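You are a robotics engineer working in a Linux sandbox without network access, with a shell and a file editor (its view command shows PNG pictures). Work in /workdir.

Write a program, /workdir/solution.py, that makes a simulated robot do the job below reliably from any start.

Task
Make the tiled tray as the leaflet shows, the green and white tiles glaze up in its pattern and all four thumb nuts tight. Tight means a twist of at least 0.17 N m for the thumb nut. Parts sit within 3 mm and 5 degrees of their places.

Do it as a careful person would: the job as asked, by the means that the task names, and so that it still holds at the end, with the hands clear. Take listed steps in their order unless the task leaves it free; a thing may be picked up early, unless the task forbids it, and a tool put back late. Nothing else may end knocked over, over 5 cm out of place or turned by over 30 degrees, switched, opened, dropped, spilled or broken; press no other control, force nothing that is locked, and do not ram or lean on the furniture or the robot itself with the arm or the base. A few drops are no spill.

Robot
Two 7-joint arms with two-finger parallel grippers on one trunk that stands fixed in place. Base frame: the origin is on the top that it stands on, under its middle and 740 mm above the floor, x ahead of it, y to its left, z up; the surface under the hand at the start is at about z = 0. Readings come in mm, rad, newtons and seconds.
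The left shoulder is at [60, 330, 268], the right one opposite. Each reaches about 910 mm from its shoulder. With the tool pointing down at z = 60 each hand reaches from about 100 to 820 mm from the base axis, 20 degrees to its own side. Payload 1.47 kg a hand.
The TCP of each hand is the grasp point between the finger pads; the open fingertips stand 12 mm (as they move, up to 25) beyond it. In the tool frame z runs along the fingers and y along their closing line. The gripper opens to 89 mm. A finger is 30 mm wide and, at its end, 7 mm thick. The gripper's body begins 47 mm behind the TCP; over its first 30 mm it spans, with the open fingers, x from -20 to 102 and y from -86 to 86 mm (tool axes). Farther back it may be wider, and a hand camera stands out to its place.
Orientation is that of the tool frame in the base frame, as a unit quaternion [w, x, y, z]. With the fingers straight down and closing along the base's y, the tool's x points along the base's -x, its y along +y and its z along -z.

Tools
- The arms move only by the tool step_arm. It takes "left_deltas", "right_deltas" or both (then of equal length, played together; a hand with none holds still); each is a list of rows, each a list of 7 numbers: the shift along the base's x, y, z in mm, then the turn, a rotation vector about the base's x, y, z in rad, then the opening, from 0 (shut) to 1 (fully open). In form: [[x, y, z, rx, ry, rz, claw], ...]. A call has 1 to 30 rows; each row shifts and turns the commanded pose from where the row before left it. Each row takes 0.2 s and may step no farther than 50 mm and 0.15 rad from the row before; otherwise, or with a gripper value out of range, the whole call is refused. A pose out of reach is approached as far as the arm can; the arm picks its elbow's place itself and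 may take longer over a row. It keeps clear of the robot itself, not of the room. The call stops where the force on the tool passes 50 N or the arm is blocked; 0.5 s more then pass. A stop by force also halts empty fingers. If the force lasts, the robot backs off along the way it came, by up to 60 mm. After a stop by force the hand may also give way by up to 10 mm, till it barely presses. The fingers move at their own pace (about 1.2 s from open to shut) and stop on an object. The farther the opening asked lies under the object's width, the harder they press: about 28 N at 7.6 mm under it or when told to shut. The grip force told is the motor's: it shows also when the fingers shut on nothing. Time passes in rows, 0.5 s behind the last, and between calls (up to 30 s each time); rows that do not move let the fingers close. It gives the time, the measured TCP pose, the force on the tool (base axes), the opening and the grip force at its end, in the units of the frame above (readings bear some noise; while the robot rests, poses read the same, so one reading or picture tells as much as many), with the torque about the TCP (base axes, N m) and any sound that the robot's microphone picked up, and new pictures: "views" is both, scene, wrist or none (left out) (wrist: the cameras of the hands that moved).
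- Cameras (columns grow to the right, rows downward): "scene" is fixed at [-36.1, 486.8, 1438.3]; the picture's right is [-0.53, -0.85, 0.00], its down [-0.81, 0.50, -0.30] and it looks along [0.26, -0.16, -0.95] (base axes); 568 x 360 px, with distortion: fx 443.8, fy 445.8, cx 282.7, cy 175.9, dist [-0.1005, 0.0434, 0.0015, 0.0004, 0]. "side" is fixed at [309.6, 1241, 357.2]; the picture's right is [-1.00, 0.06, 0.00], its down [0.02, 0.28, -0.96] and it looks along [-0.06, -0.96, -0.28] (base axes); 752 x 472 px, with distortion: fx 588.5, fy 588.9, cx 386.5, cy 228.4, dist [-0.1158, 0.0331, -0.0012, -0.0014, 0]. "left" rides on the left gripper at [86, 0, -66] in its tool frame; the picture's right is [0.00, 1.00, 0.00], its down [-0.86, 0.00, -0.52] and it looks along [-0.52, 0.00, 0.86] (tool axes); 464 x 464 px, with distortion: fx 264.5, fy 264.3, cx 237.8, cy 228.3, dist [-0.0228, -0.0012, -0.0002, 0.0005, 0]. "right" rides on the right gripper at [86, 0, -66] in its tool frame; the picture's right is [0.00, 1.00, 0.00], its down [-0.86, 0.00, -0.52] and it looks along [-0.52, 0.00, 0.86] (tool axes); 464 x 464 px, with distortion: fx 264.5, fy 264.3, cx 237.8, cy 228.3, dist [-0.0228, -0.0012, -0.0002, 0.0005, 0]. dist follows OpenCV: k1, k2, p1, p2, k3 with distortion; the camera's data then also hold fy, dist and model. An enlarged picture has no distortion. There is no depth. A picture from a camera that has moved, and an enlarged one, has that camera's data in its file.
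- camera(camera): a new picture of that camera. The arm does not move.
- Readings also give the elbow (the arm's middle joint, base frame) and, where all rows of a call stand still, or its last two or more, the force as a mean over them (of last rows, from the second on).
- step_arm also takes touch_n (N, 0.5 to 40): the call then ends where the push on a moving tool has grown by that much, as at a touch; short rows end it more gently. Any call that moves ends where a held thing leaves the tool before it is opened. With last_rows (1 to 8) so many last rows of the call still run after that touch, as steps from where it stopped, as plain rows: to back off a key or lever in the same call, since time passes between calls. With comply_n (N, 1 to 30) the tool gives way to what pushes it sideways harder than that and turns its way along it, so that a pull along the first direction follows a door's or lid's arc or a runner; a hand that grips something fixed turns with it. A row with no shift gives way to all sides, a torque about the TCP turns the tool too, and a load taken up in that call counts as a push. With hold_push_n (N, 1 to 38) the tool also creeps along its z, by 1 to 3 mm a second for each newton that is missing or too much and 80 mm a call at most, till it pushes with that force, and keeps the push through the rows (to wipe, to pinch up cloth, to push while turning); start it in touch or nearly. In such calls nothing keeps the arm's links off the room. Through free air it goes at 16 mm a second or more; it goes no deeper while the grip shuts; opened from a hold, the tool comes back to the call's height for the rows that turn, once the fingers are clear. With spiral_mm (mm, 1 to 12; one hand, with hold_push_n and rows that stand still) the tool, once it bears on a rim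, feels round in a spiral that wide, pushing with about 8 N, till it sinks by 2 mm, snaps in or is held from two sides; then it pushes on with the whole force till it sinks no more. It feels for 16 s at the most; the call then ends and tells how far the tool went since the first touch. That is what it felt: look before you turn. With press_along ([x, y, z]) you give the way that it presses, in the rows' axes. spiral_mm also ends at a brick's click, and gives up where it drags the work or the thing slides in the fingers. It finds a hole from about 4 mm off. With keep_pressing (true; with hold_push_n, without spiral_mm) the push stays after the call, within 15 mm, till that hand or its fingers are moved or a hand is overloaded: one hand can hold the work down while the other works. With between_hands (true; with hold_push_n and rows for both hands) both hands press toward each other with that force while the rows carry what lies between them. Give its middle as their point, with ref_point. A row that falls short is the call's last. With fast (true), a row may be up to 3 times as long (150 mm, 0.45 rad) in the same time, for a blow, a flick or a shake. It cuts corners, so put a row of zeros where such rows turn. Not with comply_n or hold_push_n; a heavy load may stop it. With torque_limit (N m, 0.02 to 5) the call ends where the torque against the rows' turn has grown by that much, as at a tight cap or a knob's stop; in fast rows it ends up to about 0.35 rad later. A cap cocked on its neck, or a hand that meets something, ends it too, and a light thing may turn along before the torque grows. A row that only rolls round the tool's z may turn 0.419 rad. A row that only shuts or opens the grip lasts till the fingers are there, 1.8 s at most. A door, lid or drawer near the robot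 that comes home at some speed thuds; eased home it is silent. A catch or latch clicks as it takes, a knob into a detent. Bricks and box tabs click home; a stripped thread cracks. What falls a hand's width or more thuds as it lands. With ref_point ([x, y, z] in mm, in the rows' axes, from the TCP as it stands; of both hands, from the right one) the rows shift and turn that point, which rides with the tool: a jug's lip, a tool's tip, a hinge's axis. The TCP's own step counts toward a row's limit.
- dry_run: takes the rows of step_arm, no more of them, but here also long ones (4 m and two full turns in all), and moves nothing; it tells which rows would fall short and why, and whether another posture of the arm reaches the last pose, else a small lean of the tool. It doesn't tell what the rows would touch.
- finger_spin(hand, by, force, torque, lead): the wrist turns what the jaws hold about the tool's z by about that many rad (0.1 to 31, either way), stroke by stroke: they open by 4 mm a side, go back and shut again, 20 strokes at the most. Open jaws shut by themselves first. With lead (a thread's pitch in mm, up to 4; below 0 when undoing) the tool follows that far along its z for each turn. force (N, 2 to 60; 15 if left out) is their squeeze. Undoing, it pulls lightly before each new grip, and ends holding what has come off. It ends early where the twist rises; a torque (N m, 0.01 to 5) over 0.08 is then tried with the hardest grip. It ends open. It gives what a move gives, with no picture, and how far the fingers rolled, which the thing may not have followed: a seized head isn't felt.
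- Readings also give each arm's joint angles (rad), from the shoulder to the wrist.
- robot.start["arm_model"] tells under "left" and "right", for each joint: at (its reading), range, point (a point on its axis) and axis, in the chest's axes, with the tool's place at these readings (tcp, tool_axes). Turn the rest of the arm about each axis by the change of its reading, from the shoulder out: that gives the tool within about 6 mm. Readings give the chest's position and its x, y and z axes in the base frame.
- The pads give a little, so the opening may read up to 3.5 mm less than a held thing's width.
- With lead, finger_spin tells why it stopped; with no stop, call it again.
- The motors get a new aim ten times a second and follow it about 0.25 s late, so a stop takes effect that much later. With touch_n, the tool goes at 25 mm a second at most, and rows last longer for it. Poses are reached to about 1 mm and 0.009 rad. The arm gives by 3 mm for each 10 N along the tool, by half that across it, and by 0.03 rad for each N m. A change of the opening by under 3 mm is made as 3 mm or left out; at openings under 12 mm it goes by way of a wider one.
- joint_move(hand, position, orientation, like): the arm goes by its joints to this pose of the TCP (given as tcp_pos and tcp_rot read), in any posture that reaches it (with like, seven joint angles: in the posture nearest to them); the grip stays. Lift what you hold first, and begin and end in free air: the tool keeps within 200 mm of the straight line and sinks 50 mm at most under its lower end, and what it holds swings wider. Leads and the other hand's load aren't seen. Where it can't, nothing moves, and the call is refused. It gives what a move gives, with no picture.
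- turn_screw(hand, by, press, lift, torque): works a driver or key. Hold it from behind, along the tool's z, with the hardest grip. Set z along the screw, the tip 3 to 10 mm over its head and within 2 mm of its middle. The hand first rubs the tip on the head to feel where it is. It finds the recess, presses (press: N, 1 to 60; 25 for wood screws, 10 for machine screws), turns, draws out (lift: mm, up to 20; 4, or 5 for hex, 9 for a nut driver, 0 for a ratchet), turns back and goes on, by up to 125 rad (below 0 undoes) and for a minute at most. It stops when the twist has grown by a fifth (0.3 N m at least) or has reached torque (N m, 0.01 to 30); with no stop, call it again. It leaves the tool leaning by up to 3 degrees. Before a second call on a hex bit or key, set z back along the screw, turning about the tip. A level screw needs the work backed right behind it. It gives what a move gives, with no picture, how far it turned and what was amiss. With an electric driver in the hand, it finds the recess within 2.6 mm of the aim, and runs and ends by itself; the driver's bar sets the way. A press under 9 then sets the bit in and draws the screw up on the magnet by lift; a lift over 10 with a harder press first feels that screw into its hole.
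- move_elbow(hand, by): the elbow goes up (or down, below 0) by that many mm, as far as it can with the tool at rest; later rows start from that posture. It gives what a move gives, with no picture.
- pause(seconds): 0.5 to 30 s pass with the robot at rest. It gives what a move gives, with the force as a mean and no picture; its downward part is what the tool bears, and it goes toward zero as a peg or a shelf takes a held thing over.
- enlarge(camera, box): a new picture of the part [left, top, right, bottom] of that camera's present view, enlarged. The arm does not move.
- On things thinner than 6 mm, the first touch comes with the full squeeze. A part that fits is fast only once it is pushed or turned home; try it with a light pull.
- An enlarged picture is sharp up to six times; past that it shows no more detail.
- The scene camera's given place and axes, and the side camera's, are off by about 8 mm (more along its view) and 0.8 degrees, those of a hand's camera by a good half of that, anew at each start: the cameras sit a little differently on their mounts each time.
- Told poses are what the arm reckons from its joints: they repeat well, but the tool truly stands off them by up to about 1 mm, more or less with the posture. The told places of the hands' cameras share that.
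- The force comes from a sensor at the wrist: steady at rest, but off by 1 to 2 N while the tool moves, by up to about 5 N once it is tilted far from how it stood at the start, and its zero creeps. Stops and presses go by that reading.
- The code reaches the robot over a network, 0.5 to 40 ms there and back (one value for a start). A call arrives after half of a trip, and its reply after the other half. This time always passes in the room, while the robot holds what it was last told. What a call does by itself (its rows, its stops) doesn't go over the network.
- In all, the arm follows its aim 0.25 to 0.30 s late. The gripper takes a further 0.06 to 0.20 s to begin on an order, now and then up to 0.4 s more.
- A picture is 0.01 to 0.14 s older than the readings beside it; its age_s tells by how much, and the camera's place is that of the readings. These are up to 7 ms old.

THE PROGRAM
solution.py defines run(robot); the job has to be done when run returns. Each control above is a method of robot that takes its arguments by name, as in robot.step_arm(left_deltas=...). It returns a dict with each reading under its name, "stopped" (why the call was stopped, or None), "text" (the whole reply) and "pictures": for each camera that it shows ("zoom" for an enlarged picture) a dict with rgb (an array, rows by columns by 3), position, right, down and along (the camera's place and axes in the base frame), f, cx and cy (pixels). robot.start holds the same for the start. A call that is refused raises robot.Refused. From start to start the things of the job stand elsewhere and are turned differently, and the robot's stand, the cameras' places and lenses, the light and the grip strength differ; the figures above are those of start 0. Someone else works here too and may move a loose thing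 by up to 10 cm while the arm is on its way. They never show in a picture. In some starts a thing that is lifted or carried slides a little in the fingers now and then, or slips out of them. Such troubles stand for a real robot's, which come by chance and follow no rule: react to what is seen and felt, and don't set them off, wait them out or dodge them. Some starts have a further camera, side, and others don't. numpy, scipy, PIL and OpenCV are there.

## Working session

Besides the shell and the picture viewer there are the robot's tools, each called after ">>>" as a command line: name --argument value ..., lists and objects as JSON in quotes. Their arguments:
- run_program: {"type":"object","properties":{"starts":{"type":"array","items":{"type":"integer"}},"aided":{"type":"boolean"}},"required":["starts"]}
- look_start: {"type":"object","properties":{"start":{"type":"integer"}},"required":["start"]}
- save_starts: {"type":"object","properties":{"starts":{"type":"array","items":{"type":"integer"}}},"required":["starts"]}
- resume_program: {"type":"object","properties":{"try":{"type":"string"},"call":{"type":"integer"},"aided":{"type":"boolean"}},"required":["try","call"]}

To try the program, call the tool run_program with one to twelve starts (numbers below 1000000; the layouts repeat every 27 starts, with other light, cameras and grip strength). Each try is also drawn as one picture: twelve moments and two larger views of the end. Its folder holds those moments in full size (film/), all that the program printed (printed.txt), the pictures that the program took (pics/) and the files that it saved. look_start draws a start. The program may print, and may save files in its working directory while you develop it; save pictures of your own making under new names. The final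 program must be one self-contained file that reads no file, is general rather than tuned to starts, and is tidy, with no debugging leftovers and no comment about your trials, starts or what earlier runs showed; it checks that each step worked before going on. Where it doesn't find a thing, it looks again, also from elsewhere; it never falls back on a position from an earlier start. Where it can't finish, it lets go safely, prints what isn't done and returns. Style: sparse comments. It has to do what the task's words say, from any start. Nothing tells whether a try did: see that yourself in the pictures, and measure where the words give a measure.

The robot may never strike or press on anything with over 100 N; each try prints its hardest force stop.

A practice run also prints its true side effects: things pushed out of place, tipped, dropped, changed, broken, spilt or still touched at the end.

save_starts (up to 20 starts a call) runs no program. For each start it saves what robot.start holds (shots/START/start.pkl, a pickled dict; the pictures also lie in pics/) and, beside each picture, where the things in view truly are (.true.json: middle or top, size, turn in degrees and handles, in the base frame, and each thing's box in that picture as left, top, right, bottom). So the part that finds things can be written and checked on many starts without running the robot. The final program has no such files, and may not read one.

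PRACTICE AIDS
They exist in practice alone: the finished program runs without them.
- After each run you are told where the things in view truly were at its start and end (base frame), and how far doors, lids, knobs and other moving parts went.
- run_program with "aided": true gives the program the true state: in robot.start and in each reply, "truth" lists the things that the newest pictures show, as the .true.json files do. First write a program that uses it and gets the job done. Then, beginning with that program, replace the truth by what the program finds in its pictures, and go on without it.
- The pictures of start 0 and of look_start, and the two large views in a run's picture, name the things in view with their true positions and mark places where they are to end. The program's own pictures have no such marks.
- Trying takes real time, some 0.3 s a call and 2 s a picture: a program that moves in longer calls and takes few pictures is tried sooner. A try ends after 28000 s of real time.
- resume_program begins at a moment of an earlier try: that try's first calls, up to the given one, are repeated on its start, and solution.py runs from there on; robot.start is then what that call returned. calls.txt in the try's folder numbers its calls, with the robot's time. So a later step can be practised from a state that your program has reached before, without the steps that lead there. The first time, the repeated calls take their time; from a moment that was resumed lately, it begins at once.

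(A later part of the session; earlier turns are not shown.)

```bash
cd /workdir && cat dev/lib0.py dev/kin0.py dev/lib1.py dev/e4.py dev/tv.py dev/t1.py dev/truth.py dev/show.py
```

```text
import numpy as np, time, pickle, cv2
from scipy.spatial.transform import Rotation as Rot
def Rz(a):
    c,s=np.cos(a),np.sin(a); return np.array([[c,-s,0],[s,c,0],[0,0,1.]])
DOWN=np.diag([-1.,1,-1])
def down(yaw): return Rz(yaw)@DOWN
def quat2R(q): return Rot.from_quat([q[1],q[2],q[3],q[0]]).as_matrix()
LOG=[]
class B:
    def __init__(s,robot):
        s.r=robot; s.last=robot.start; s.claw={h:min(1,robot.start[h+'_opening']/88.8) for h in('left','right')}
    def pose(s,h): return np.array(s.last[h+'_tcp_pos'],float),quat2R(s.last[h+'_tcp_rot'])
    def step(s,h,rows,**k):
        s.last=s.r.step_arm(**{h+'_deltas':[[float(x) for x in r] for r in rows]},**k)
        if s.last['stopped']: print('STOP',s.last['stopped'])
        return s.last
    def go(s,h,p,R=None,claw=None,v=40,w=0.14,**k):
        p0,R0=s.pose(h)
        if R is None:R=R0
        if claw is not None: s.claw[h]=claw
        d=np.array(p,float)-p0; rv=Rot.from_matrix(R@R0.T).as_rotvec()
        n=int(max(1,np.ceil(np.linalg.norm(d)/v),np.ceil(np.linalg.norm(rv)/w)))
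        rows=[list(d/n)+list(rv/n)+[s.claw[h]]]*n
        for i in range(0,n,30):
            s.step(h,rows[i:i+30],**k)
            if s.last['stopped']: break
        p1,R1=s.pose(h)
        print('go',h,np.round(p,1),'err',np.round(p1-p,2),np.round(Rot.from_matrix(R1@R.T).as_rotvec(),4),'t',s.last['clock'],'open',s.last[h+'_opening'],'F',s.last[h+'_contact_force'])
        return s.last
    def grip(s,h,c):
        s.claw[h]=c; r=s.step(h,[[0]*6+[c]]); print('grip',c,r[h+'_opening'],r[h+'_grasp_force'],r['clock']); return r
    def pic(s,h,tag='',box=None):
        r=s.r.camera(camera=h) if box is None else s.r.enlarge(camera=h,box=[int(b) for b in box])
        pc=dict(r['pictures'][h if box is None else 'zoom']); pc['tag']=tag; pc['hand']=h; pc['box']=box
        if h in('left','right'):
            pc['tcp']=s.pose(h); pc['opening']=s.last[h+'_opening']; pc['q']=s.last[h+'_joint angles']
        pc['truth']=r.get('truth'); pc['keys']=list(r)
        LOG.append(pc); return pc
    def save(s): pickle.dump(LOG,open('log.pkl','wb'))
from scipy.optimize import least_squares
def wrap(a): return (a+np.pi)%(2*np.pi)-np.pi
class Kin:
    def __init__(s,start,h):
        m=start['arm_model'][h]; s.q0=np.array(m['at']); s.lim=np.array(m['range']); ch=np.array(start['chest position'])
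        s.pt=np.array(m['point'])+ch; s.ax=np.array(m['axis']); s.tcp=np.array(m['tcp'])+ch; s.R=np.array(m['tool_axes']).T; s.base=s.pt[0]; s.sg=s.ax[0][2]
    def fk(s,q):
        R=np.eye(3);t=np.zeros(3);J=[]
        for i in range(7):
            p=R@s.pt[i]+t;a=R@s.ax[i];J.append((p,a))
            Q=cv2.Rodrigues(a*(q[i]-s.q0[i]))[0];R=Q@R;t=Q@(t-p)+p
        return R@s.tcp+t,R@s.R,J
    def planar(s,p,yaw):
        d=np.array(p)-s.base; be=np.arctan2(d[1],d[0]); rel=(yaw-be)%(2*np.pi)
        def full(x): return np.array([s.sg*be,x[0],0,x[1],0,x[2],s.sg*(np.pi-rel)])
        def r(x):
            t,R,_=s.fk(full(x)); return np.r_[t-p,300*R[:2,2]]
        o=least_squares(r,[0,2,1.]); return full(o.x),np.abs(o.fun).max()
def R2q(R): x=Rot.from_matrix(R).as_quat(); return [float(x[3]),float(x[0]),float(x[1]),float(x[2])]
def jm(b,h,p,yaw):
    q,e=Kin(b.r.start,h).planar(p,yaw); c=b.last['clock']
    try: b.last=b.r.joint_move(hand=h,position=[float(x) for x in p],orientation=R2q(down(yaw)),like=[float(x) for x in q])
    except b.r.Refused as ex: print('REFUSED',ex); return
    print('jm',np.round(p),q.round(2),b.last[h+'_joint angles'],round(b.last['clock']-c,1),b.last['stopped'])
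D=np.radians
BASE={'left':np.array([60,330.]),'right':np.array([60,-330.])}
def tip(w): return np.sqrt(55**2-(w/2-8.9)**2)-29.6
class A:
    def __init__(s,b,h):
        s.b=b;s.h=h;s.sync();s.w=88.8
    def sync(s):
        s.p,R=s.b.pose(s.h); s.yaw=np.arctan2(-R[1,0],-R[0,0])
    def jm(s,p,yaw): jm(s.b,s.h,p,yaw); s.p=np.array(p,float); s.yaw=yaw
    def rel(s,p,yaw):
        d=np.array(p[:2])-BASE[s.h]; be=np.arctan2(d[1],d[0]); return np.hypot(*d),be,(yaw-be)%(2*np.pi)
    def best(s,p,yaws): return min(yaws,key=lambda y:abs(s.rel(p,y)[2]-np.pi))
    def run(s,rows,**k):
        for i in range(0,len(rows),30):
            r=s.b.step(s.h,[list(x)+[s.w/88.8] for x in rows[i:i+30]],**k)
            if r['stopped']: return False
        return True
    def carry(s,p,yaw):
        a=np.r_[s.rel(s.p,s.yaw),s.p[2]];c=np.r_[s.rel(p,yaw),p[2]]
        n=int(max(2,np.linalg.norm(np.array(p)-s.p)/25+1,abs(c[1]+c[2]-a[1]-a[2])/.14+1))
        P=np.linspace(a,c,n+1);W=np.c_[BASE[s.h]+P[:,:1]*np.c_[np.cos(P[:,1]),np.sin(P[:,1])],P[:,3],np.zeros((n+1,2)),P[:,1]+P[:,2]]
        s.run(np.diff(W,axis=0));s.p=np.array(p,float);s.yaw=yaw
    def line(s,p,v=20,**k):
        d=np.array(p,float)-s.p;L=np.linalg.norm(d);n=int(L/v)+1
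        if s.run([list(d/n)+[0,0,0]]*n,**k): s.p=s.p+d; return True
        s.p=s.p+d*((s.b.pose(s.h)[0]-s.p)@d)/L**2; return False
    def z(s,z,v=20,**k): return s.line([s.p[0],s.p[1],z],v,**k)
    def grip(s,w): s.w=w; s.run([[0]*6]); s.say('grip %g'%w)
    def say(s,t): r=s.b.last;h=s.h;print(t,r['clock'],r[h+'_tcp_pos'],s.p.round(1),r[h+'_opening'],r[h+'_grasp_force'],r[h+'_contact_force'],r[h+'_torque'],[l for l in r['text'].split('\n') if 'sound' in l or 'heard' in l])
    def pic(s,t,box=None): return s.b.pic(s.h,t,box)
def run(robot):
    b=B(robot); t=time.time()
    try: job(b,robot)
    finally: b.save(); print('real',time.time()-t)
def job(b,robot):
    L,R=A(b,'left'),A(b,'right')
    c=np.array([357.2,-133.6,0]);by=D(103.8);U=Rz(by)
    def at(u,v,z): return c+U@[u,v,z]
    L.jm([250,550,250],D(150))
    R.jm(at(0,0,80),D(-90)); R.grip(18); R.z(45); R.z(25,.7,touch_n=2); R.say('board top'); zb=b.pose('right')[0][2]; R.z(80)
    R.line(at(-150,20,80)); R.z(32); R.z(20,.7,touch_n=2); R.say('table'); zb-=b.pose('right')[0][2]; R.z(80); print('thick',zb); zb=round(zb)
    R.grip(88); R.carry(at(-160,86,60),by);R.z(25); R.pic('side'); R.pic('sidez',[170,270,310,440]); R.z(80)
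    def rail(x,y,yaw,u,v,ry,g,off):
        yaw=R.best([x,y],[D(yaw),D(yaw+180)]); o=-down(yaw)[:2,0]*-off
        R.grip(36); R.jm([x+o[0],y+o[1],130],yaw); R.pic('pre'); R.z(g+25.4+15); R.z(g+25.4,5); R.grip(8); R.pic('held'); R.z(g+25.4+45); R.pic('lifted'); R.say('lifted')
        yaw=R.best(at(u,v,0),[by+ry,by+ry+np.pi]); p=at(u,v,g+25.4+45)+down(yaw)[:,0]*off
        R.carry(p,yaw); R.z(g+25.4+42 if ry==0 else g+25.4+32); R.pic('over'); R.say('over')
        R.z(g+25.4+zb-2,1.2,touch_n=3); R.say('down')
        if R.p[2]>g+25.4+zb+2:
            R.pic('stuck'); R.run([[0]*6]*3,hold_push_n=6,spiral_mm=3); print(b.last['text'][:400]); R.say('spiral'); R.sync()
            R.z(g+25.4+zb-2,1.2,touch_n=5); R.say('down')
        R.pic('seated'); R.grip(30); R.z(150); R.pic('after')
    rail(241,-453,-91,0,-86,0,6,25)
    rail(199,-352,88,0,86,0,6,0) if False else None
    # second long rail lies close to the right base: left arm
    R.jm([200,-650,250],D(-150))
    R0=R; R=L; rail(199,-352,88,0,86,0,6,25); R=R0
    def tile(x,y,yaw,u,v,ry,off):
        # off: grip point along the tile's placed +axis
        py=L.best(at(u,v,0),[by+ry,by+ry+np.pi]); sg=1 if py==by+ry else -1
        yaw=L.best([x,y],[D(yaw),D(yaw+180)]); o=np.array([np.cos(yaw),np.sin(yaw)])*off*sg
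        zt=12+2+tip(48)
        L.grip(66); L.jm([x+o[0],y+o[1],120],yaw); L.pic('pre'); L.z(zt+15); L.z(zt,5); L.grip(40); L.pic('held'); L.z(zt+35); L.pic('lifted'); L.say('lifted')
        p=at(u,v,zt+35)+off*np.array([np.cos(by+ry),np.sin(by+ry),0])
        L.carry(p,py); L.pic('over'); L.z(zt-12+zb+12); L.z(zt-12+zb-2,.8,touch_n=2.5); L.say('down'); L.pic('seated'); L.grip(55); L.z(120); L.pic('after')
    def push(u,v,du,dv):
        d=U@[du,dv,0]; a=np.arctan2(d[1],d[0]); e=d/np.linalg.norm(d)
        p=at(u,v,0)-e*11; yaw=L.best(p,[a+np.pi/2,a-np.pi/2]); L.grip(0); L.carry(p+[0,0,90],yaw); L.z(zb+2.5+24.7+12); L.z(zb+2.5+24.7,3,touch_n=3); L.pic('prepush')
        L.line(L.p+d+e*4,3); L.say('pushed'); L.pic('pushed'); L.line(L.p-e*3); L.z(140); L.grip(88); L.pic('after')
    tile(428,162,2,-25.5,-25.5,np.pi/2,0)
    tile(229,247,4,25.5,25.5,np.pi/2,20)
    tile(240,83,4,-94,51,0,-44); push(-144,51,43,0)
    tile(235,165,4,94,-51,0,44); push(144,-51,-43,0)
    tile(431,80,2,-88.5,-25.5,np.pi/2,0); push(-113,-25.5,12,0)
    tile(425,244,2,88.5,25.5,np.pi/2,0); push(113,25.5,-12,0)
    L.carry(at(0,0,220),L.yaw); L.pic('tiles')
    L.jm([250,550,250],D(150))
    rail(514,-534,90,111,0,np.pi/2,11,0)
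    rail(391,-637,55,-111,0,np.pi/2,11,0)
    for (x,y),(u,v) in (((423,-345),(-111,86)),):
        yaw=D(60); R.grip(40); R.jm([x,y,100],yaw); R.pic('pre'); R.z(45);R.z(3+25.4,5); R.grip(12); R.pic('held'); R.z(3+25.4+47); R.pic('lifted')
        p=at(u,v,R.p[2]); R.carry(p,R.rel(p,0)[1]+np.pi); R.pic('over'); R.pic('overz',[170,200,310,340]); R.z(3+25.4+28,.7,touch_n=2); R.say('down'); R.pic('on')
        for i in range(3):
            r=b.last=robot.finger_spin(hand='right',by=31,lead=1,torque=.25); R.say('spin'); print({k:v for k,v in r.items() if k not in('text','truth') and not k.startswith(('left','chest'))})
            R.pic('spun')
        R.sync(); R.z(150); R.pic('after')
import sys,pickle,time
sys.path.insert(0,'/workdir/src')
from a_vision import *
from show import sheet
np.set_printoptions(precision=2,suppress=True,linewidth=200)
PAL=np.array([[0,0,0],[200,140,150],[240,220,150],[170,100,40],[255,255,0],[0,140,0],[255,255,255],[60,60,160]],np.uint8)
def draw(v,parts,others=(),sc=2,lab=False):
    im=cv2.resize(PAL[v.labels] if lab else v.rgb.clip(0,255).astype(np.uint8),None,fx=sc,fy=sc,interpolation=cv2.INTER_CUBIC)
    for p in parts:
        e=find_edges(v,p,[*parts,*others,*([v.load] if v.load else [])],1.2)
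        if not len(e.points): continue
        r=misfit([e])
        for q,f,rr in zip(v.project(e.points),e.found,r):
            cv2.circle(im,tuple(int(a) for a in ((q+.5)*sc*4-2)),5,(0,0,255) if f and abs(rr)<1.3 else (255,0,0),-1,cv2.LINE_AA,2)
    return im
def six(T): return np.r_[T[:3,3],np.degrees(Rotation.from_matrix(T[:3,:3]).as_euler('xyz'))]
a=np.arcsin(.5175); C0=np.eye(4);C0[:3,:3]=np.array([[0,1,0],[-np.cos(a),0,-np.sin(a)],[-np.sin(a),0,np.cos(a)]]).T
def mk(p,E=np.eye(4),m=1.0):
    v=View(p,E);C=C0.copy();C[:3,3]=[87.2,-.3,-67.5] if p['hand']=='left' else [85.9,.7,-67.2]
    v.tool=v.told@inv(C);v.hide_fingers(p['opening'],m);return v
from tv import *
from truth import truth
L=pickle.load(open('../runs/005_start13/log.pkl','rb'))
V=[mk(L[i],m=8) for i in range(1,16,2)]
t=time.time();b=discover_board(V[0]);print(six(b.T),time.time()-t)
for sub in ([0,2,4],[1,3,7],range(8)):
    t=time.time();E,s=fit_mount([V[i] for i in sub],b);print(six(E),s,six(b.T),time.time()-t)
np.save('E13.npy',E)
ims=[]
for i in (1,5,7,9,18,20,23):
    v=mk(L[i],E);t=time.time();P=discover(v,[b]);print(i,round(time.time()-t,2),[(p.kind,*six(p.T)[[0,1,2,5]].round(1).tolist()) for p in P])
    if i in(7,20,23): ims+=[draw(v,P+[b],sc=1.3),draw(v,[],lab=True,sc=1.3)]
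sheet(ims[::2]+ims[1::2],3)
import json,glob
def truth(s):
    T={}
    for f in glob.glob(f'/workdir/shots/{s}/pics/*.true.json'):
        for t in json.load(open(f))['things']:
            T[(t['name'],tuple(t.get('centre',t.get('top'))))]=t
    return sorted(T.values(),key=lambda t:t['name'])
if __name__=='__main__':
    sizes={}
    for s in range(27):
        T=truth(s)
        print(s,' '.join(f"{''.join(w[0] for w in t['name'].split())}({t['centre'][0]:.0f},{t['centre'][1]:.0f},{t['yaw']:.0f}{'' if not t['tilt'] else ' T'+str(t['tilt'])})" for t in T if t['name']!='tile rest'))
        for t in T: sizes.setdefault((t['name'],tuple(t['size']),tuple(t['foot_top_z'])),set()).add(s)
    for k,v in sorted(sizes.items()): print(k,v)
import sys,pickle,numpy as np,cv2
from PIL import Image
def sheet(ims,cols,sc=1,out='/workdir/dev/a.png'):
    ims=[Image.fromarray(i) for i in ims]
    ims=[i.resize((int(i.width*sc),int(i.height*sc)),Image.LANCZOS) for i in ims]
    w=max(i.width for i in ims);h=max(i.height for i in ims)
    rows=(len(ims)+cols-1)//cols
    M=Image.new('RGB',(w*cols,h*rows))
    for k,i in enumerate(ims): M.paste(i,((k%cols)*w,(k//cols)*h))
    M.save(out)
if __name__=='__main__':
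    L=pickle.load(open(sys.argv[1],'rb'))
    cols,sc=int(sys.argv[2]),float(sys.argv[3])
    ims=[]
    for a in sys.argv[4:]:
        for i in (range(*map(int,a.split(':'))) if ':' in a else [int(a)]):
            if i>=len(L): break
            im=L[i]['rgb'].copy(); cv2.putText(im,f"{i} {L[i]['tag']}",(3,15),0,0.5,(0,0,255),1); ims.append(im)
    sheet(ims,cols,sc)
```

```bash
cd /workdir && python3 dev/truth.py; cat runs/008_start13/printed.txt | cut -c1-400 | tail -60
```

```text
0 gt(188,525,-32) gt(231,594,-32) gt(404,502,-6) gt(420,665,-6) lr(243,-48,-89) lr(286,-6,-89) sr(409,14,-67) sr(627,-28,96) tn(113,64,66) tn(109,-14,20) tn(480,332,32) tn(484,264,22) tb(320,306,-99) wt(412,584,-6) wt(274,664,-32)
1 gt(223,541,18) gt(197,619,18) gt(420,557,6) gt(403,721,6) lr(108,-84,-98) lr(292,-40,-72) sr(182,258,80) sr(649,-40,-55) tn(127,188,-170) tn(493,46,147) tn(450,63,-84) tn(305,128,-109) tb(400,311,-78) wt(411,639,6) wt(171,697,18)
2 gt(260,551,37) gt(211,616,37) gt(421,518,9) gt(395,680,9) l(645,364,-91) lr(246,-1,-72) lr(71,136,-91) sr(338,-6,-89) sr(392,9,-91) tn(417,-118,60) tn(486,83,53) tn(531,103,113) tn(627,81,-94) tb(334,306,-139) wt(408,599,9) wt(162,682,37)
3 gt(124,426,-13) gt(142,506,-13) gt(463,534,5) gt(448,697,5) l(623,277,-91) lr(89,123,-84) lr(249,12,-95) sr(197,67,-94) sr(356,78,-87) tn(147,234,89) tn(424,139,166) tn(557,-44,38) tn(448,6,-76) tb(363,329,-174) wt(456,616,5) wt(161,586,-13)
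4 gt(279,421,8) gt(268,502,8) gt(439,427,11) gt(408,588,11) lr(241,-120,-92) lr(287,-100,-90) sr(325,-96,-89) sr(386,-123,-87) tn(169,-30,-165) tn(460,-166,-15) tn(530,-71,-8) tn(478,48,-54) tb(285,187,-76) wt(424,508,11) wt(256,583,8)
5 gt(108,520,27) gt(70,593,27) gt(321,539,-12) gt(356,699,-12) l(563,243,-88) lr(85,187,-178) lr(437,-157,-100) sr(192,-101,78) sr(99,39,93) tn(396,121,111) tn(364,-122,116) tn(221,121,-148) tn(282,41,-162) tb(253,343,10) wt(339,619,-12) wt(33,666,27)
6 gt(179,213,-26) gt(216,286,-26) gt(396,208,-4) gt(408,371,-4) lr(224,-337,-91) lr(296,-314,-83) sr(47,-173,154) sr(543,-378,132) tn(286,-153,83) tn(459,-191,171) tn(431,-293,-87) tn(473,-80,-72) tb(317,9,179) wt(402,290,-4) wt(252,360,-26)
7 gt(214,435,-14) gt(233,514,-14) gt(436,436,-9) gt(463,598,-9) lr(233,-62,-86) lr(444,56,-4) sr(367,-251,97) sr(532,-97,-1) tn(467,-15,9) tn(116,2,102) tn(221,134,127) tn(316,109,70) tb(314,264,-180) wt(449,517,-9) wt(253,594,-14)
8 gt(453,428,-56) gt(521,474,-56) gt(599,266,-25) gt(669,414,-25) l(623,-31,-130) lr(8,164,50) lr(140,38,-136) sr(114,136,61) sr(261,-92,-135) tn(394,14,-180) tn(214,-259,-86) tn(399,-45,-148) tn(324,68,-76) tb(408,207,-52) wt(634,340,-25) wt(589,520,-56)
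9 gt(210,-103,108) gt(132,-128,108) gt(360,92,112) gt(208,29,112) l(421,314,-12) lr(743,-115,-1) lr(778,-55,169) sr(684,-244,-146) sr(845,33,-172) tn(582,5,33) tn(478,29,-30) tn(822,186,-11) tn(746,158,131) tb(458,-159,-1) wt(284,61,112) wt(54,-153,108)
10 gt(130,442,-13) gt(148,522,-13) gt(406,461,21) gt(346,613,21) lr(197,-60,-89) lr(277,-100,-97) sr(449,-66,116) sr(78,21,95) tn(123,257,96) tn(412,218,-8) tn(426,147,-9) tn(372,88,-84) tb(275,250,-90) wt(376,537,21) wt(166,602,-13)
11 gt(159,39,-27) gt(196,112,-27) gt(437,41,5) gt(423,204,5) lr(139,-299,93) lr(370,-497,-82) sr(208,-598,100) sr(505,-276,-87) tn(455,-220,86) tn(453,-351,80) tn(229,-365,-78) tn(655,-518,-78) tb(325,-200,-90) wt(430,122,5) wt(233,186,-27)
12 gt(240,326,25) gt(204,400,25) gt(469,291,34) gt(376,427,34) lr(261,-187,101) lr(510,-184,177) sr(397,-398,-45) sr(470,-8,89) tn(401,-243,4) tn(420,-60,-147) tn(181,-182,164) tn(526,-340,-153) tb(321,105,1) wt(423,359,34) wt(169,474,25)
13 gt(240,83,4) gt(235,165,4) gt(431,80,2) gt(425,244,2) l(668,-146,-88) lr(199,-352,88) lr(241,-453,-91) sr(514,-534,90) sr(391,-637,55) tn(519,-157,-63) tn(511,-234,109) tn(152,-337,116) tn(423,-345,-17) tb(357,-133,104) wt(428,162,2) wt(229,247,4)
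14 gt(165,414,-2) gt(168,496,-2) gt(435,544,-10) gt(463,706,-10) lr(409,-172,169) lr(197,168,-99) sr(176,-119,-71) sr(355,-10,-96) tn(300,-62,-54) tn(425,117,3) tn(566,166,-29) tn(429,-109,61) tb(378,315,-98) wt(449,625,-10) wt(171,578,-2)
15 gt(426,460,-68) gt(502,490,-68) gt(615,279,-38) gt(717,407,-38) l(679,7,-125) lr(105,158,131) lr(351,-237,69) sr(178,-16,-135) sr(251,-84,22) tn(229,352,32) tn(253,219,-1) tn(95,5,-121) tn(197,291,84) tb(420,119,-139) wt(666,343,-38) wt(578,521,-68)
16 gt(222,361,-22) gt(253,437,-22) gt(480,260,1) gt(476,424,1) lr(75,-145,40) lr(263,-218,-86) sr(556,-267,-58) sr(393,-231,-93) tn(141,1,21) tn(344,-204,76) tn(320,-66,-163) tn(371,4,146) tb(226,143,176) wt(478,342,1) wt(284,513,-22)
17 gt(257,394,15) gt(235,473,15) gt(400,391,-19) gt(453,546,-19) l(661,138,-81) lr(416,-262,8) lr(236,-74,-103) sr(495,44,88) sr(102,-18,89) tn(457,252,149) tn(351,7,19) tn(447,-168,-153) tn(317,-41,-115) tb(315,202,-97) wt(426,468,-19) wt(214,553,15)
18 gt(216,391,-12) gt(233,471,-12) gt(371,399,-7) gt(392,561,-7) l(658,174,-87) lr(238,-103,-96) lr(316,-139,-96) sr(503,-222,-60) sr(448,162,86) tn(370,-34,-4) tn(504,122,-13) tn(136,-157,111) tn(396,-90,178) tb(261,202,92) wt(381,480,-7) wt(250,551,-12)
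19 gt(195,210,-31) gt(237,280,-31) gt(425,187,4) gt(413,351,4) l(648,-43,-86) lr(235,-350,-90) lr(286,-426,90) sr(477,-551,38) sr(444,-336,-1) tn(499,-28,-168) tn(312,-199,58) tn(437,-176,32) tn(364,-468,-71) tb(331,-12,-89) wt(419,269,4) wt(279,351,-31)
20 gt(211,372,10) gt(196,453,10) gt(338,388,-32) gt(425,528,-32) l(623,242,-92) lr(115,-101,91) lr(211,-119,-111) sr(317,-136,-86) sr(398,-96,-110) tn(168,164,-50) tn(578,-117,-95) tn(580,-40,74) tn(467,-13,-100) tb(349,174,-93) wt(381,458,-32) wt(181,534,10)
21 gt(393,443,-50) gt(456,496,-50) gt(549,358,-61) gt(692,438,-61) lr(183,-151,35) lr(82,-53,-136) sr(178,-48,-140) sr(134,172,48) tn(277,-20,66) tn(180,105,-82) tn(58,-171,140) tn(317,4,52) tb(453,157,-139) wt(620,398,-61) wt(519,549,-50)
22 gt(238,144,3) gt(234,226,3) gt(389,158,-12) gt(424,318,-12) lr(178,-403,83) lr(239,-372,-85) sr(121,-151,-100) sr(412,-413,4) tn(402,-240,58) tn(302,-282,120) tn(359,-495,72) tn(525,-490,-13) tb(334,-53,-68) wt(406,238,-12) wt(230,308,3)
23 gt(230,528,36) gt(182,594,36) gt(459,497,7) gt(439,660,7) lr(169,10,84) lr(268,-36,-84) sr(351,-38,-82) sr(586,-52,58) tn(429,-23,-153) tn(465,-193,-88) tn(233,130,-66) tn(286,143,57) tb(284,308,158) wt(449,578,7) wt(133,660,36)
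24 gt(211,402,10) gt(197,483,10) gt(430,452,29) gt(352,596,29) l(601,233,-90) lr(186,-177,125) lr(328,-101,-93) sr(438,137,82) sr(581,-103,-98) tn(274,5,127) tn(117,102,-48) tn(500,-225,-71) tn(217,39,92) tb(300,207,-88) wt(391,524,29) wt(183,564,10)
25 gt(199,491,28) gt(160,563,28) gt(326,551,-36) gt(423,683,-36) lr(157,34,-43) lr(287,0,-90) sr(491,-5,170) sr(451,-192,-179) tn(381,-75,-14) tn(426,114,-95) tn(513,-84,-74) tn(475,191,64) tb(296,253,7) wt(375,617,-36) wt(121,636,28)
26 gt(288,305,7) gt(279,387,7) gt(477,338,12) gt(442,498,12) lr(220,-132,-88) lr(292,-205,-92) sr(107,-92,85) sr(397,-226,103) tn(585,-258,-85) tn(510,-265,95) tn(342,-22,-150) tn(479,-150,-157) tb(263,135,-176) wt(460,418,12) wt(269,468,7)
('green tile', (100.0, 49.0, 9.0), (12.0, 21.0)) {0, 1, 2, 3, 4, 5, 6, 7, 8, 9, 10, 11, 12, 13, 14, 15, 16, 17, 18, 19, 20, 21, 22, 23, 24, 25, 26}
('leaflet', (420.0, 193.0, 265.0), (0.0, 265.0)) {2, 3, 5, 8, 9, 13, 15, 17, 18, 19, 20, 24}
('long rail', (240.0, 18.0, 20.0), (0.0, 20.0)) {0, 1, 2, 3, 4, 5, 6, 7, 8, 9, 10, 11, 12, 13, 14, 15, 16, 17, 18, 19, 20, 21, 22, 23, 24, 25, 26}
('short rail', (190.0, 18.0, 20.0), (0.0, 20.0)) {0, 1, 2, 3, 4, 5, 6, 7, 8, 9, 10, 11, 12, 13, 14, 15, 16, 17, 18, 19, 20, 21, 22, 23, 24, 25, 26}
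('thumb nut', (22.0, 22.0, 16.0), (0.0, 16.0)) {0, 1, 2, 3, 4, 5, 6, 7, 8, 9, 10, 11, 12, 13, 14, 15, 16, 17, 18, 19, 20, 21, 22, 23, 24, 25, 26}
('tile rest', (230.0, 70.0, 12.0), (0.0, 12.0)) {0, 1, 4, 6, 7, 10, 11, 12, 14, 16, 21, 22, 23, 25, 26}
('tray board', (240.0, 190.0, 37.0), (0.0, 37.0)) {0, 1, 2, 3, 4, 5, 6, 7, 8, 9, 10, 11, 12, 13, 14, 15, 16, 17, 18, 19, 20, 21, 22, 23, 24, 25, 26}
('white tile', (100.0, 49.0, 9.0), (12.0, 21.0)) {0, 1, 2, 3, 4, 5, 6, 7, 8, 9, 10, 11, 12, 13, 14, 15, 16, 17, 18, 19, 20, 21, 22, 23, 24, 25, 26}
grip 88 158.2 [333.3, -253.2, 139.4] [ 334.1 -253.6  140. ] 88.4 0.2 [0.2, -0.3, 0.8] [0.06, 0.02, 0.0] []
grip 66 159.4 [333.3, -253.2, 139.4] [ 334.1 -253.6  140. ] 66.2 0.2 [0.1, -0.2, 0.7] [0.05, 0.01, 0.0] []
jm [191. 162. 120.] [ 0.91 -0.86  0.    3.04  0.    0.96  0.98] [0.888, -0.871, 0.026, 3.044, 0.023, 0.965, 0.965] 2.7 None
grip 40 166.3 [190.9, 161.8, 37.5] [191.1 161.9  37.3] 48.8 20.0 [-0.3, -0.5, 1.1] [0.12, 0.0, 0.0] []
lifted 167.3 [190.7, 162.3, 72.4] [191.1 161.9  72.3] 48.8 20.1 [0.0, -0.4, -0.5] [0.08, 0.03, -0.02] []
STOP stopped in row 18 (left hand): the force on the tool changed by as much as was asked; the commanded pose now lies on the row's line, as far along as the tool got
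down 175.1 [374.0, 12.1, 35.8] [373.8  12.6  35.8] 48.8 20.5 [-0.1, -0.3, 1.1] [0.03, -0.01, 0.0] []
grip 55 176.1 [374.0, 12.1, 35.7] [373.8  12.6  35.8] 55.1 0.0 [-0.1, -0.5, 0.7] [0.09, -0.01, 0.0] []
grip 0 179.3 [373.7, 12.5, 119.8] [373.8  12.6 120. ] 0.0 18.6 [-0.2, -0.5, 0.7] [0.09, -0.02, -0.01] []
pushed 188.9 [380.9, -17.5, 36.6] [381.  -16.6  37.2] 0.0 18.8 [-0.2, -0.2, 0.9] [0.1, 0.0, 0.0] []
grip 88 193.7 [380.8, -13.9, 139.5] [380.3 -13.6 140. ] 88.4 0.0 [-0.1, -0.8, 0.7] [0.14, -0.02, -0.01] []
grip 66 195.1 [380.8, -13.9, 139.5] [380.3 -13.6 140. ] 66.2 0.0 [0.0, -0.8, 0.8] [0.13, -0.01, -0.01] []
jm [431.  80. 120.] [0.59 0.08 0.   2.28 0.   0.78 0.63] [0.583, 0.079, 0.009, 2.285, 0.0, 0.78, 0.625] 1.3 None
grip 40 200.6 [430.8, 79.6, 37.4] [431.   80.   37.3] 48.8 18.9 [-0.4, -0.7, 1.0] [0.12, -0.04, 0.0] []
lifted 201.7 [430.2, 80.5, 72.4] [431.   80.   72.3] 48.8 18.2 [-0.1, -0.7, 0.0] [0.11, -0.01, -0.01] []
STOP stopped in row 18 (left hand): the force on the tool changed by as much as was asked; the commanded pose now lies on the row's line, as far along as the tool got
down 210.0 [403.2, -213.3, 35.4] [ 403.1 -213.5   35.4] 48.8 18.2 [0.1, -1.1, 1.4] [0.15, 0.0, 0.0] []
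grip 55 211.1 [403.2, -213.2, 35.3] [ 403.1 -213.5   35.4] 55.5 0.0 [0.0, -0.6, 1.0] [0.1, -0.01, -0.01] []
grip 0 214.3 [403.1, -213.1, 119.4] [ 403.1 -213.5  120. ] 0.0 17.7 [-0.1, -0.8, 0.8] [0.13, -0.02, -0.01] []
pushed 219.8 [408.8, -231.7, 36.6] [ 407.7 -232.4   37.2] 0.0 18.3 [0.2, -0.8, 0.8] [0.08, -0.02, -0.01] []
grip 88 224.4 [408.6, -234.9, 139.7] [ 408.4 -235.3  140. ] 88.1 0.2 [-0.2, -0.8, 0.7] [0.13, -0.02, -0.01] []
grip 66 225.9 [408.6, -234.9, 139.7] [ 408.4 -235.3  140. ] 65.9 0.0 [-0.2, -0.7, 0.8] [0.12, -0.03, -0.01] []
jm [425. 244. 120.] [ 0.23 -0.15  0.    2.54  0.    0.75  0.27] [0.225, -0.145, 0.003, 2.539, 0.005, 0.747, 0.265] 2.4 None
grip 40 232.5 [424.9, 244.1, 36.8] [425.  244.   37.3] 49.2 19.1 [0.0, -0.6, 1.2] [0.13, -0.04, -0.02] []
STOP stopped in row 2 (left hand): the held thing left the tool; the commanded pose is now the measured one
lifted 233.7 [425.1, 244.1, 72.3] [425.  244.   72.3] 40.0 0.0 [-0.1, -0.8, 0.9] [0.13, -0.01, -0.01] []
STOP stopped in row 18 (left hand): the force on the tool changed by as much as was asked; the commanded pose now lies on the row's line, as far along as the tool got
down 242.1 [311.3, -53.7, 34.3] [311.3 -53.7  34.3] 40.0 0.0 [0.1, -0.8, 1.4] [0.13, 0.0, -0.01] []
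grip 55 243.4 [311.3, -53.7, 34.2] [311.3 -53.7  34.3] 54.8 0.0 [-0.1, -0.7, 0.8] [0.1, -0.01, -0.01] []
grip 0 246.9 [311.3, -53.8, 119.5] [311.3 -53.7 120. ] 0.0 17.5 [-0.1, -0.8, 0.7] [0.13, -0.02, -0.01] []
pushed 252.5 [306.1, -34.9, 37.1] [306.7 -34.8  37.2] 0.0 18.0 [-0.1, -0.8, 0.6] [0.12, -0.03, 0.0] []
grip 88 257.2 [306.1, -31.8, 139.9] [306.  -31.9 140. ] 88.4 0.1 [-0.1, -0.9, 0.5] [0.15, -0.01, 0.01] []
jm [250 550 250] [-0.86 -0.65  0.    2.54  0.    1.24 -1.38] [-0.873, -0.648, 0.012, 2.545, 0.007, 1.244, -1.393] 3.8 None
grip 36 264.7 [200.4, -649.3, 250.1] [ 200. -650.  250.] 35.9 0.1 [-0.2, -0.4, -0.1] [0.08, -0.03, -0.01] []
jm [ 514. -534.  130.] [-0.42  0.21  0.    2.08  0.    0.85  1.15] [-0.414, 0.215, -0.009, 2.072, 0.005, 0.859, 1.145] 3.9 None
grip 8 272.6 [517.2, -536.2, 44.6] [ 514.  -534.    36.4] 7.0 0.3 [-0.4, -1.6, 12.4] [0.16, -0.14, 0.01] []
lifted 273.9 [514.3, -534.1, 81.4] [ 514.  -534.    81.4] 7.0 0.2 [-0.6, -0.2, 0.2] [0.04, -0.08, -0.01] []
over 279.7 [330.6, -25.6, 68.7] [330.7 -25.8  68.4] 7.0 0.0 [-0.5, -0.5, 0.4] [0.1, -0.07, -0.01] []
down 284.5 [330.6, -25.5, 45.7] [330.7 -25.8  44.4] 7.0 0.0 [-0.1, -0.2, 0.2] [0.05, -0.01, -0.01] []
grip 30 285.7 [330.6, -25.6, 45.7] [330.7 -25.8  44.4] 30.0 0.1 [-0.2, 0.2, 0.0] [0.0, -0.03, -0.01] []
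grip 36 288.5 [330.3, -25.5, 150.8] [330.7 -25.8 150. ] 35.9 0.1 [-0.5, -0.4, -0.4] [0.07, -0.07, -0.01] []
jm [ 391. -637.  130.] [-0.75  0.07  0.    2.26  0.    0.81  1.43] [-0.766, 0.073, 0.012, 2.257, 0.003, 0.812, 1.428] 1.9 None
grip 8 294.6 [391.1, -636.8, 36.5] [ 391.  -637.    36.4] 18.1 20.0 [-0.7, -0.4, 0.5] [0.04, -0.08, -0.01] []
lifted 295.8 [390.9, -636.9, 81.5] [ 391.  -637.    81.4] 18.1 20.3 [-0.6, -0.3, -0.5] [0.06, -0.08, -0.01] []
over 300.8 [383.1, -241.6, 68.2] [ 383.7 -241.4   68.4] 18.1 20.6 [-0.3, -0.4, 0.1] [0.08, -0.04, -0.02] []
STOP stopped in row 21 (right hand): the force on the tool changed by as much as was asked; the commanded pose now lies on the row's line, as far along as the tool got
down 306.0 [383.6, -241.4, 46.3] [ 383.7 -241.4   46.3] 18.1 20.1 [-0.4, -0.2, 0.8] [0.05, -0.03, -0.01] []
grip 30 307.2 [383.5, -241.4, 46.3] [ 383.7 -241.4   46.3] 30.0 0.0 [-0.7, -0.2, 0.3] [0.05, -0.09, -0.02] []
grip 40 310.2 [383.6, -241.4, 150.4] [ 383.7 -241.4  150. ] 40.0 0.1 [-0.4, -0.5, 0.1] [0.08, -0.06, -0.02] []
jm [ 423 -345  100] [-0.04 -0.13  0.    2.6   0.    0.68  2.05] [-0.106, -0.136, 0.065, 2.601, 0.019, 0.675, 2.04] 3.2 None
grip 12 317.4 [422.3, -344.8, 28.2] [ 423.  -345.    28.4] 21.1 19.5 [-0.8, -0.2, 0.6] [0.06, -0.08, -0.02] []
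STOP stopped in row 17 (right hand): the force on the tool changed by as much as was asked; the commanded pose now lies on the row's line, as far along as the tool got
down 326.8 [300.3, -262.0, 64.0] [ 300.2 -261.9   64. ] 21.1 19.3 [-0.4, 0.2, -1.0] [0.01, -0.01, -0.02] []
spin 389.0 [300.0, -262.6, 61.2] [ 300.2 -261.9   64. ] 32.6 0.1 [-0.4, -0.4, 0.1] [0.08, -0.05, -0.02] []
{'stopped': None, 'clock': 389.0, 'right_tcp_pos': [300.0, -262.6, 61.2], 'right_tcp_rot': [-0.001, -0.13, 0.992, 0.005], 'right_contact_force': [-0.4, -0.4, 0.1], 'right_mean force': [-0.38, -0.55, -0.57], 'right_torque': [0.08, -0.05, -0.02], 'right_opening': 32.6, 'right_grasp_force': 0.1, 'right_joint angles': [-0.272, -0.511, 0.686, 2.985, 0.562, 0.646, 2.763], 'right_elbow': [-35.2, -269.1, 
spin 448.3 [299.1, -263.0, 58.0] [ 300.2 -261.9   64. ] 32.6 0.0 [-0.3, -0.1, 0.5] [0.03, -0.04, -0.02] []
{'stopped': None, 'clock': 448.3, 'right_tcp_pos': [299.1, -263.0, 58.0], 'right_tcp_rot': [0.002, -0.127, 0.992, 0.005], 'right_contact_force': [-0.3, -0.1, 0.5], 'right_mean force': [-0.3, -0.25, -0.18], 'right_torque': [0.03, -0.04, -0.02], 'right_opening': 32.6, 'right_grasp_force': 0.0, 'right_joint angles': [-0.297, -0.517, 0.728, 2.991, 0.604, 0.632, 2.744], 'right_elbow': [-35.0, -263.8, 5
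spin 491.1 [299.0, -263.3, 56.1] [ 300.2 -261.9   64. ] 32.9 0.0 [-0.2, -0.2, 0.4] [0.05, -0.02, -0.01] []
{'stopped': 'the twist at the wrist rose to the torque asked for', 'clock': 491.1, 'right_tcp_pos': [299.0, -263.3, 56.1], 'right_tcp_rot': [-0.005, 0.814, -0.581, -0.005], 'right_contact_force': [-0.2, -0.2, 0.4], 'right_mean force': [-0.42, -0.2, 0.47], 'right_torque': [0.05, -0.02, -0.01], 'right_opening': 32.9, 'right_grasp_force': 0.0, 'right_joint angles': [-0.033, -0.436, 0.389, 3.011, 0.33
real 644.2784175872803
```

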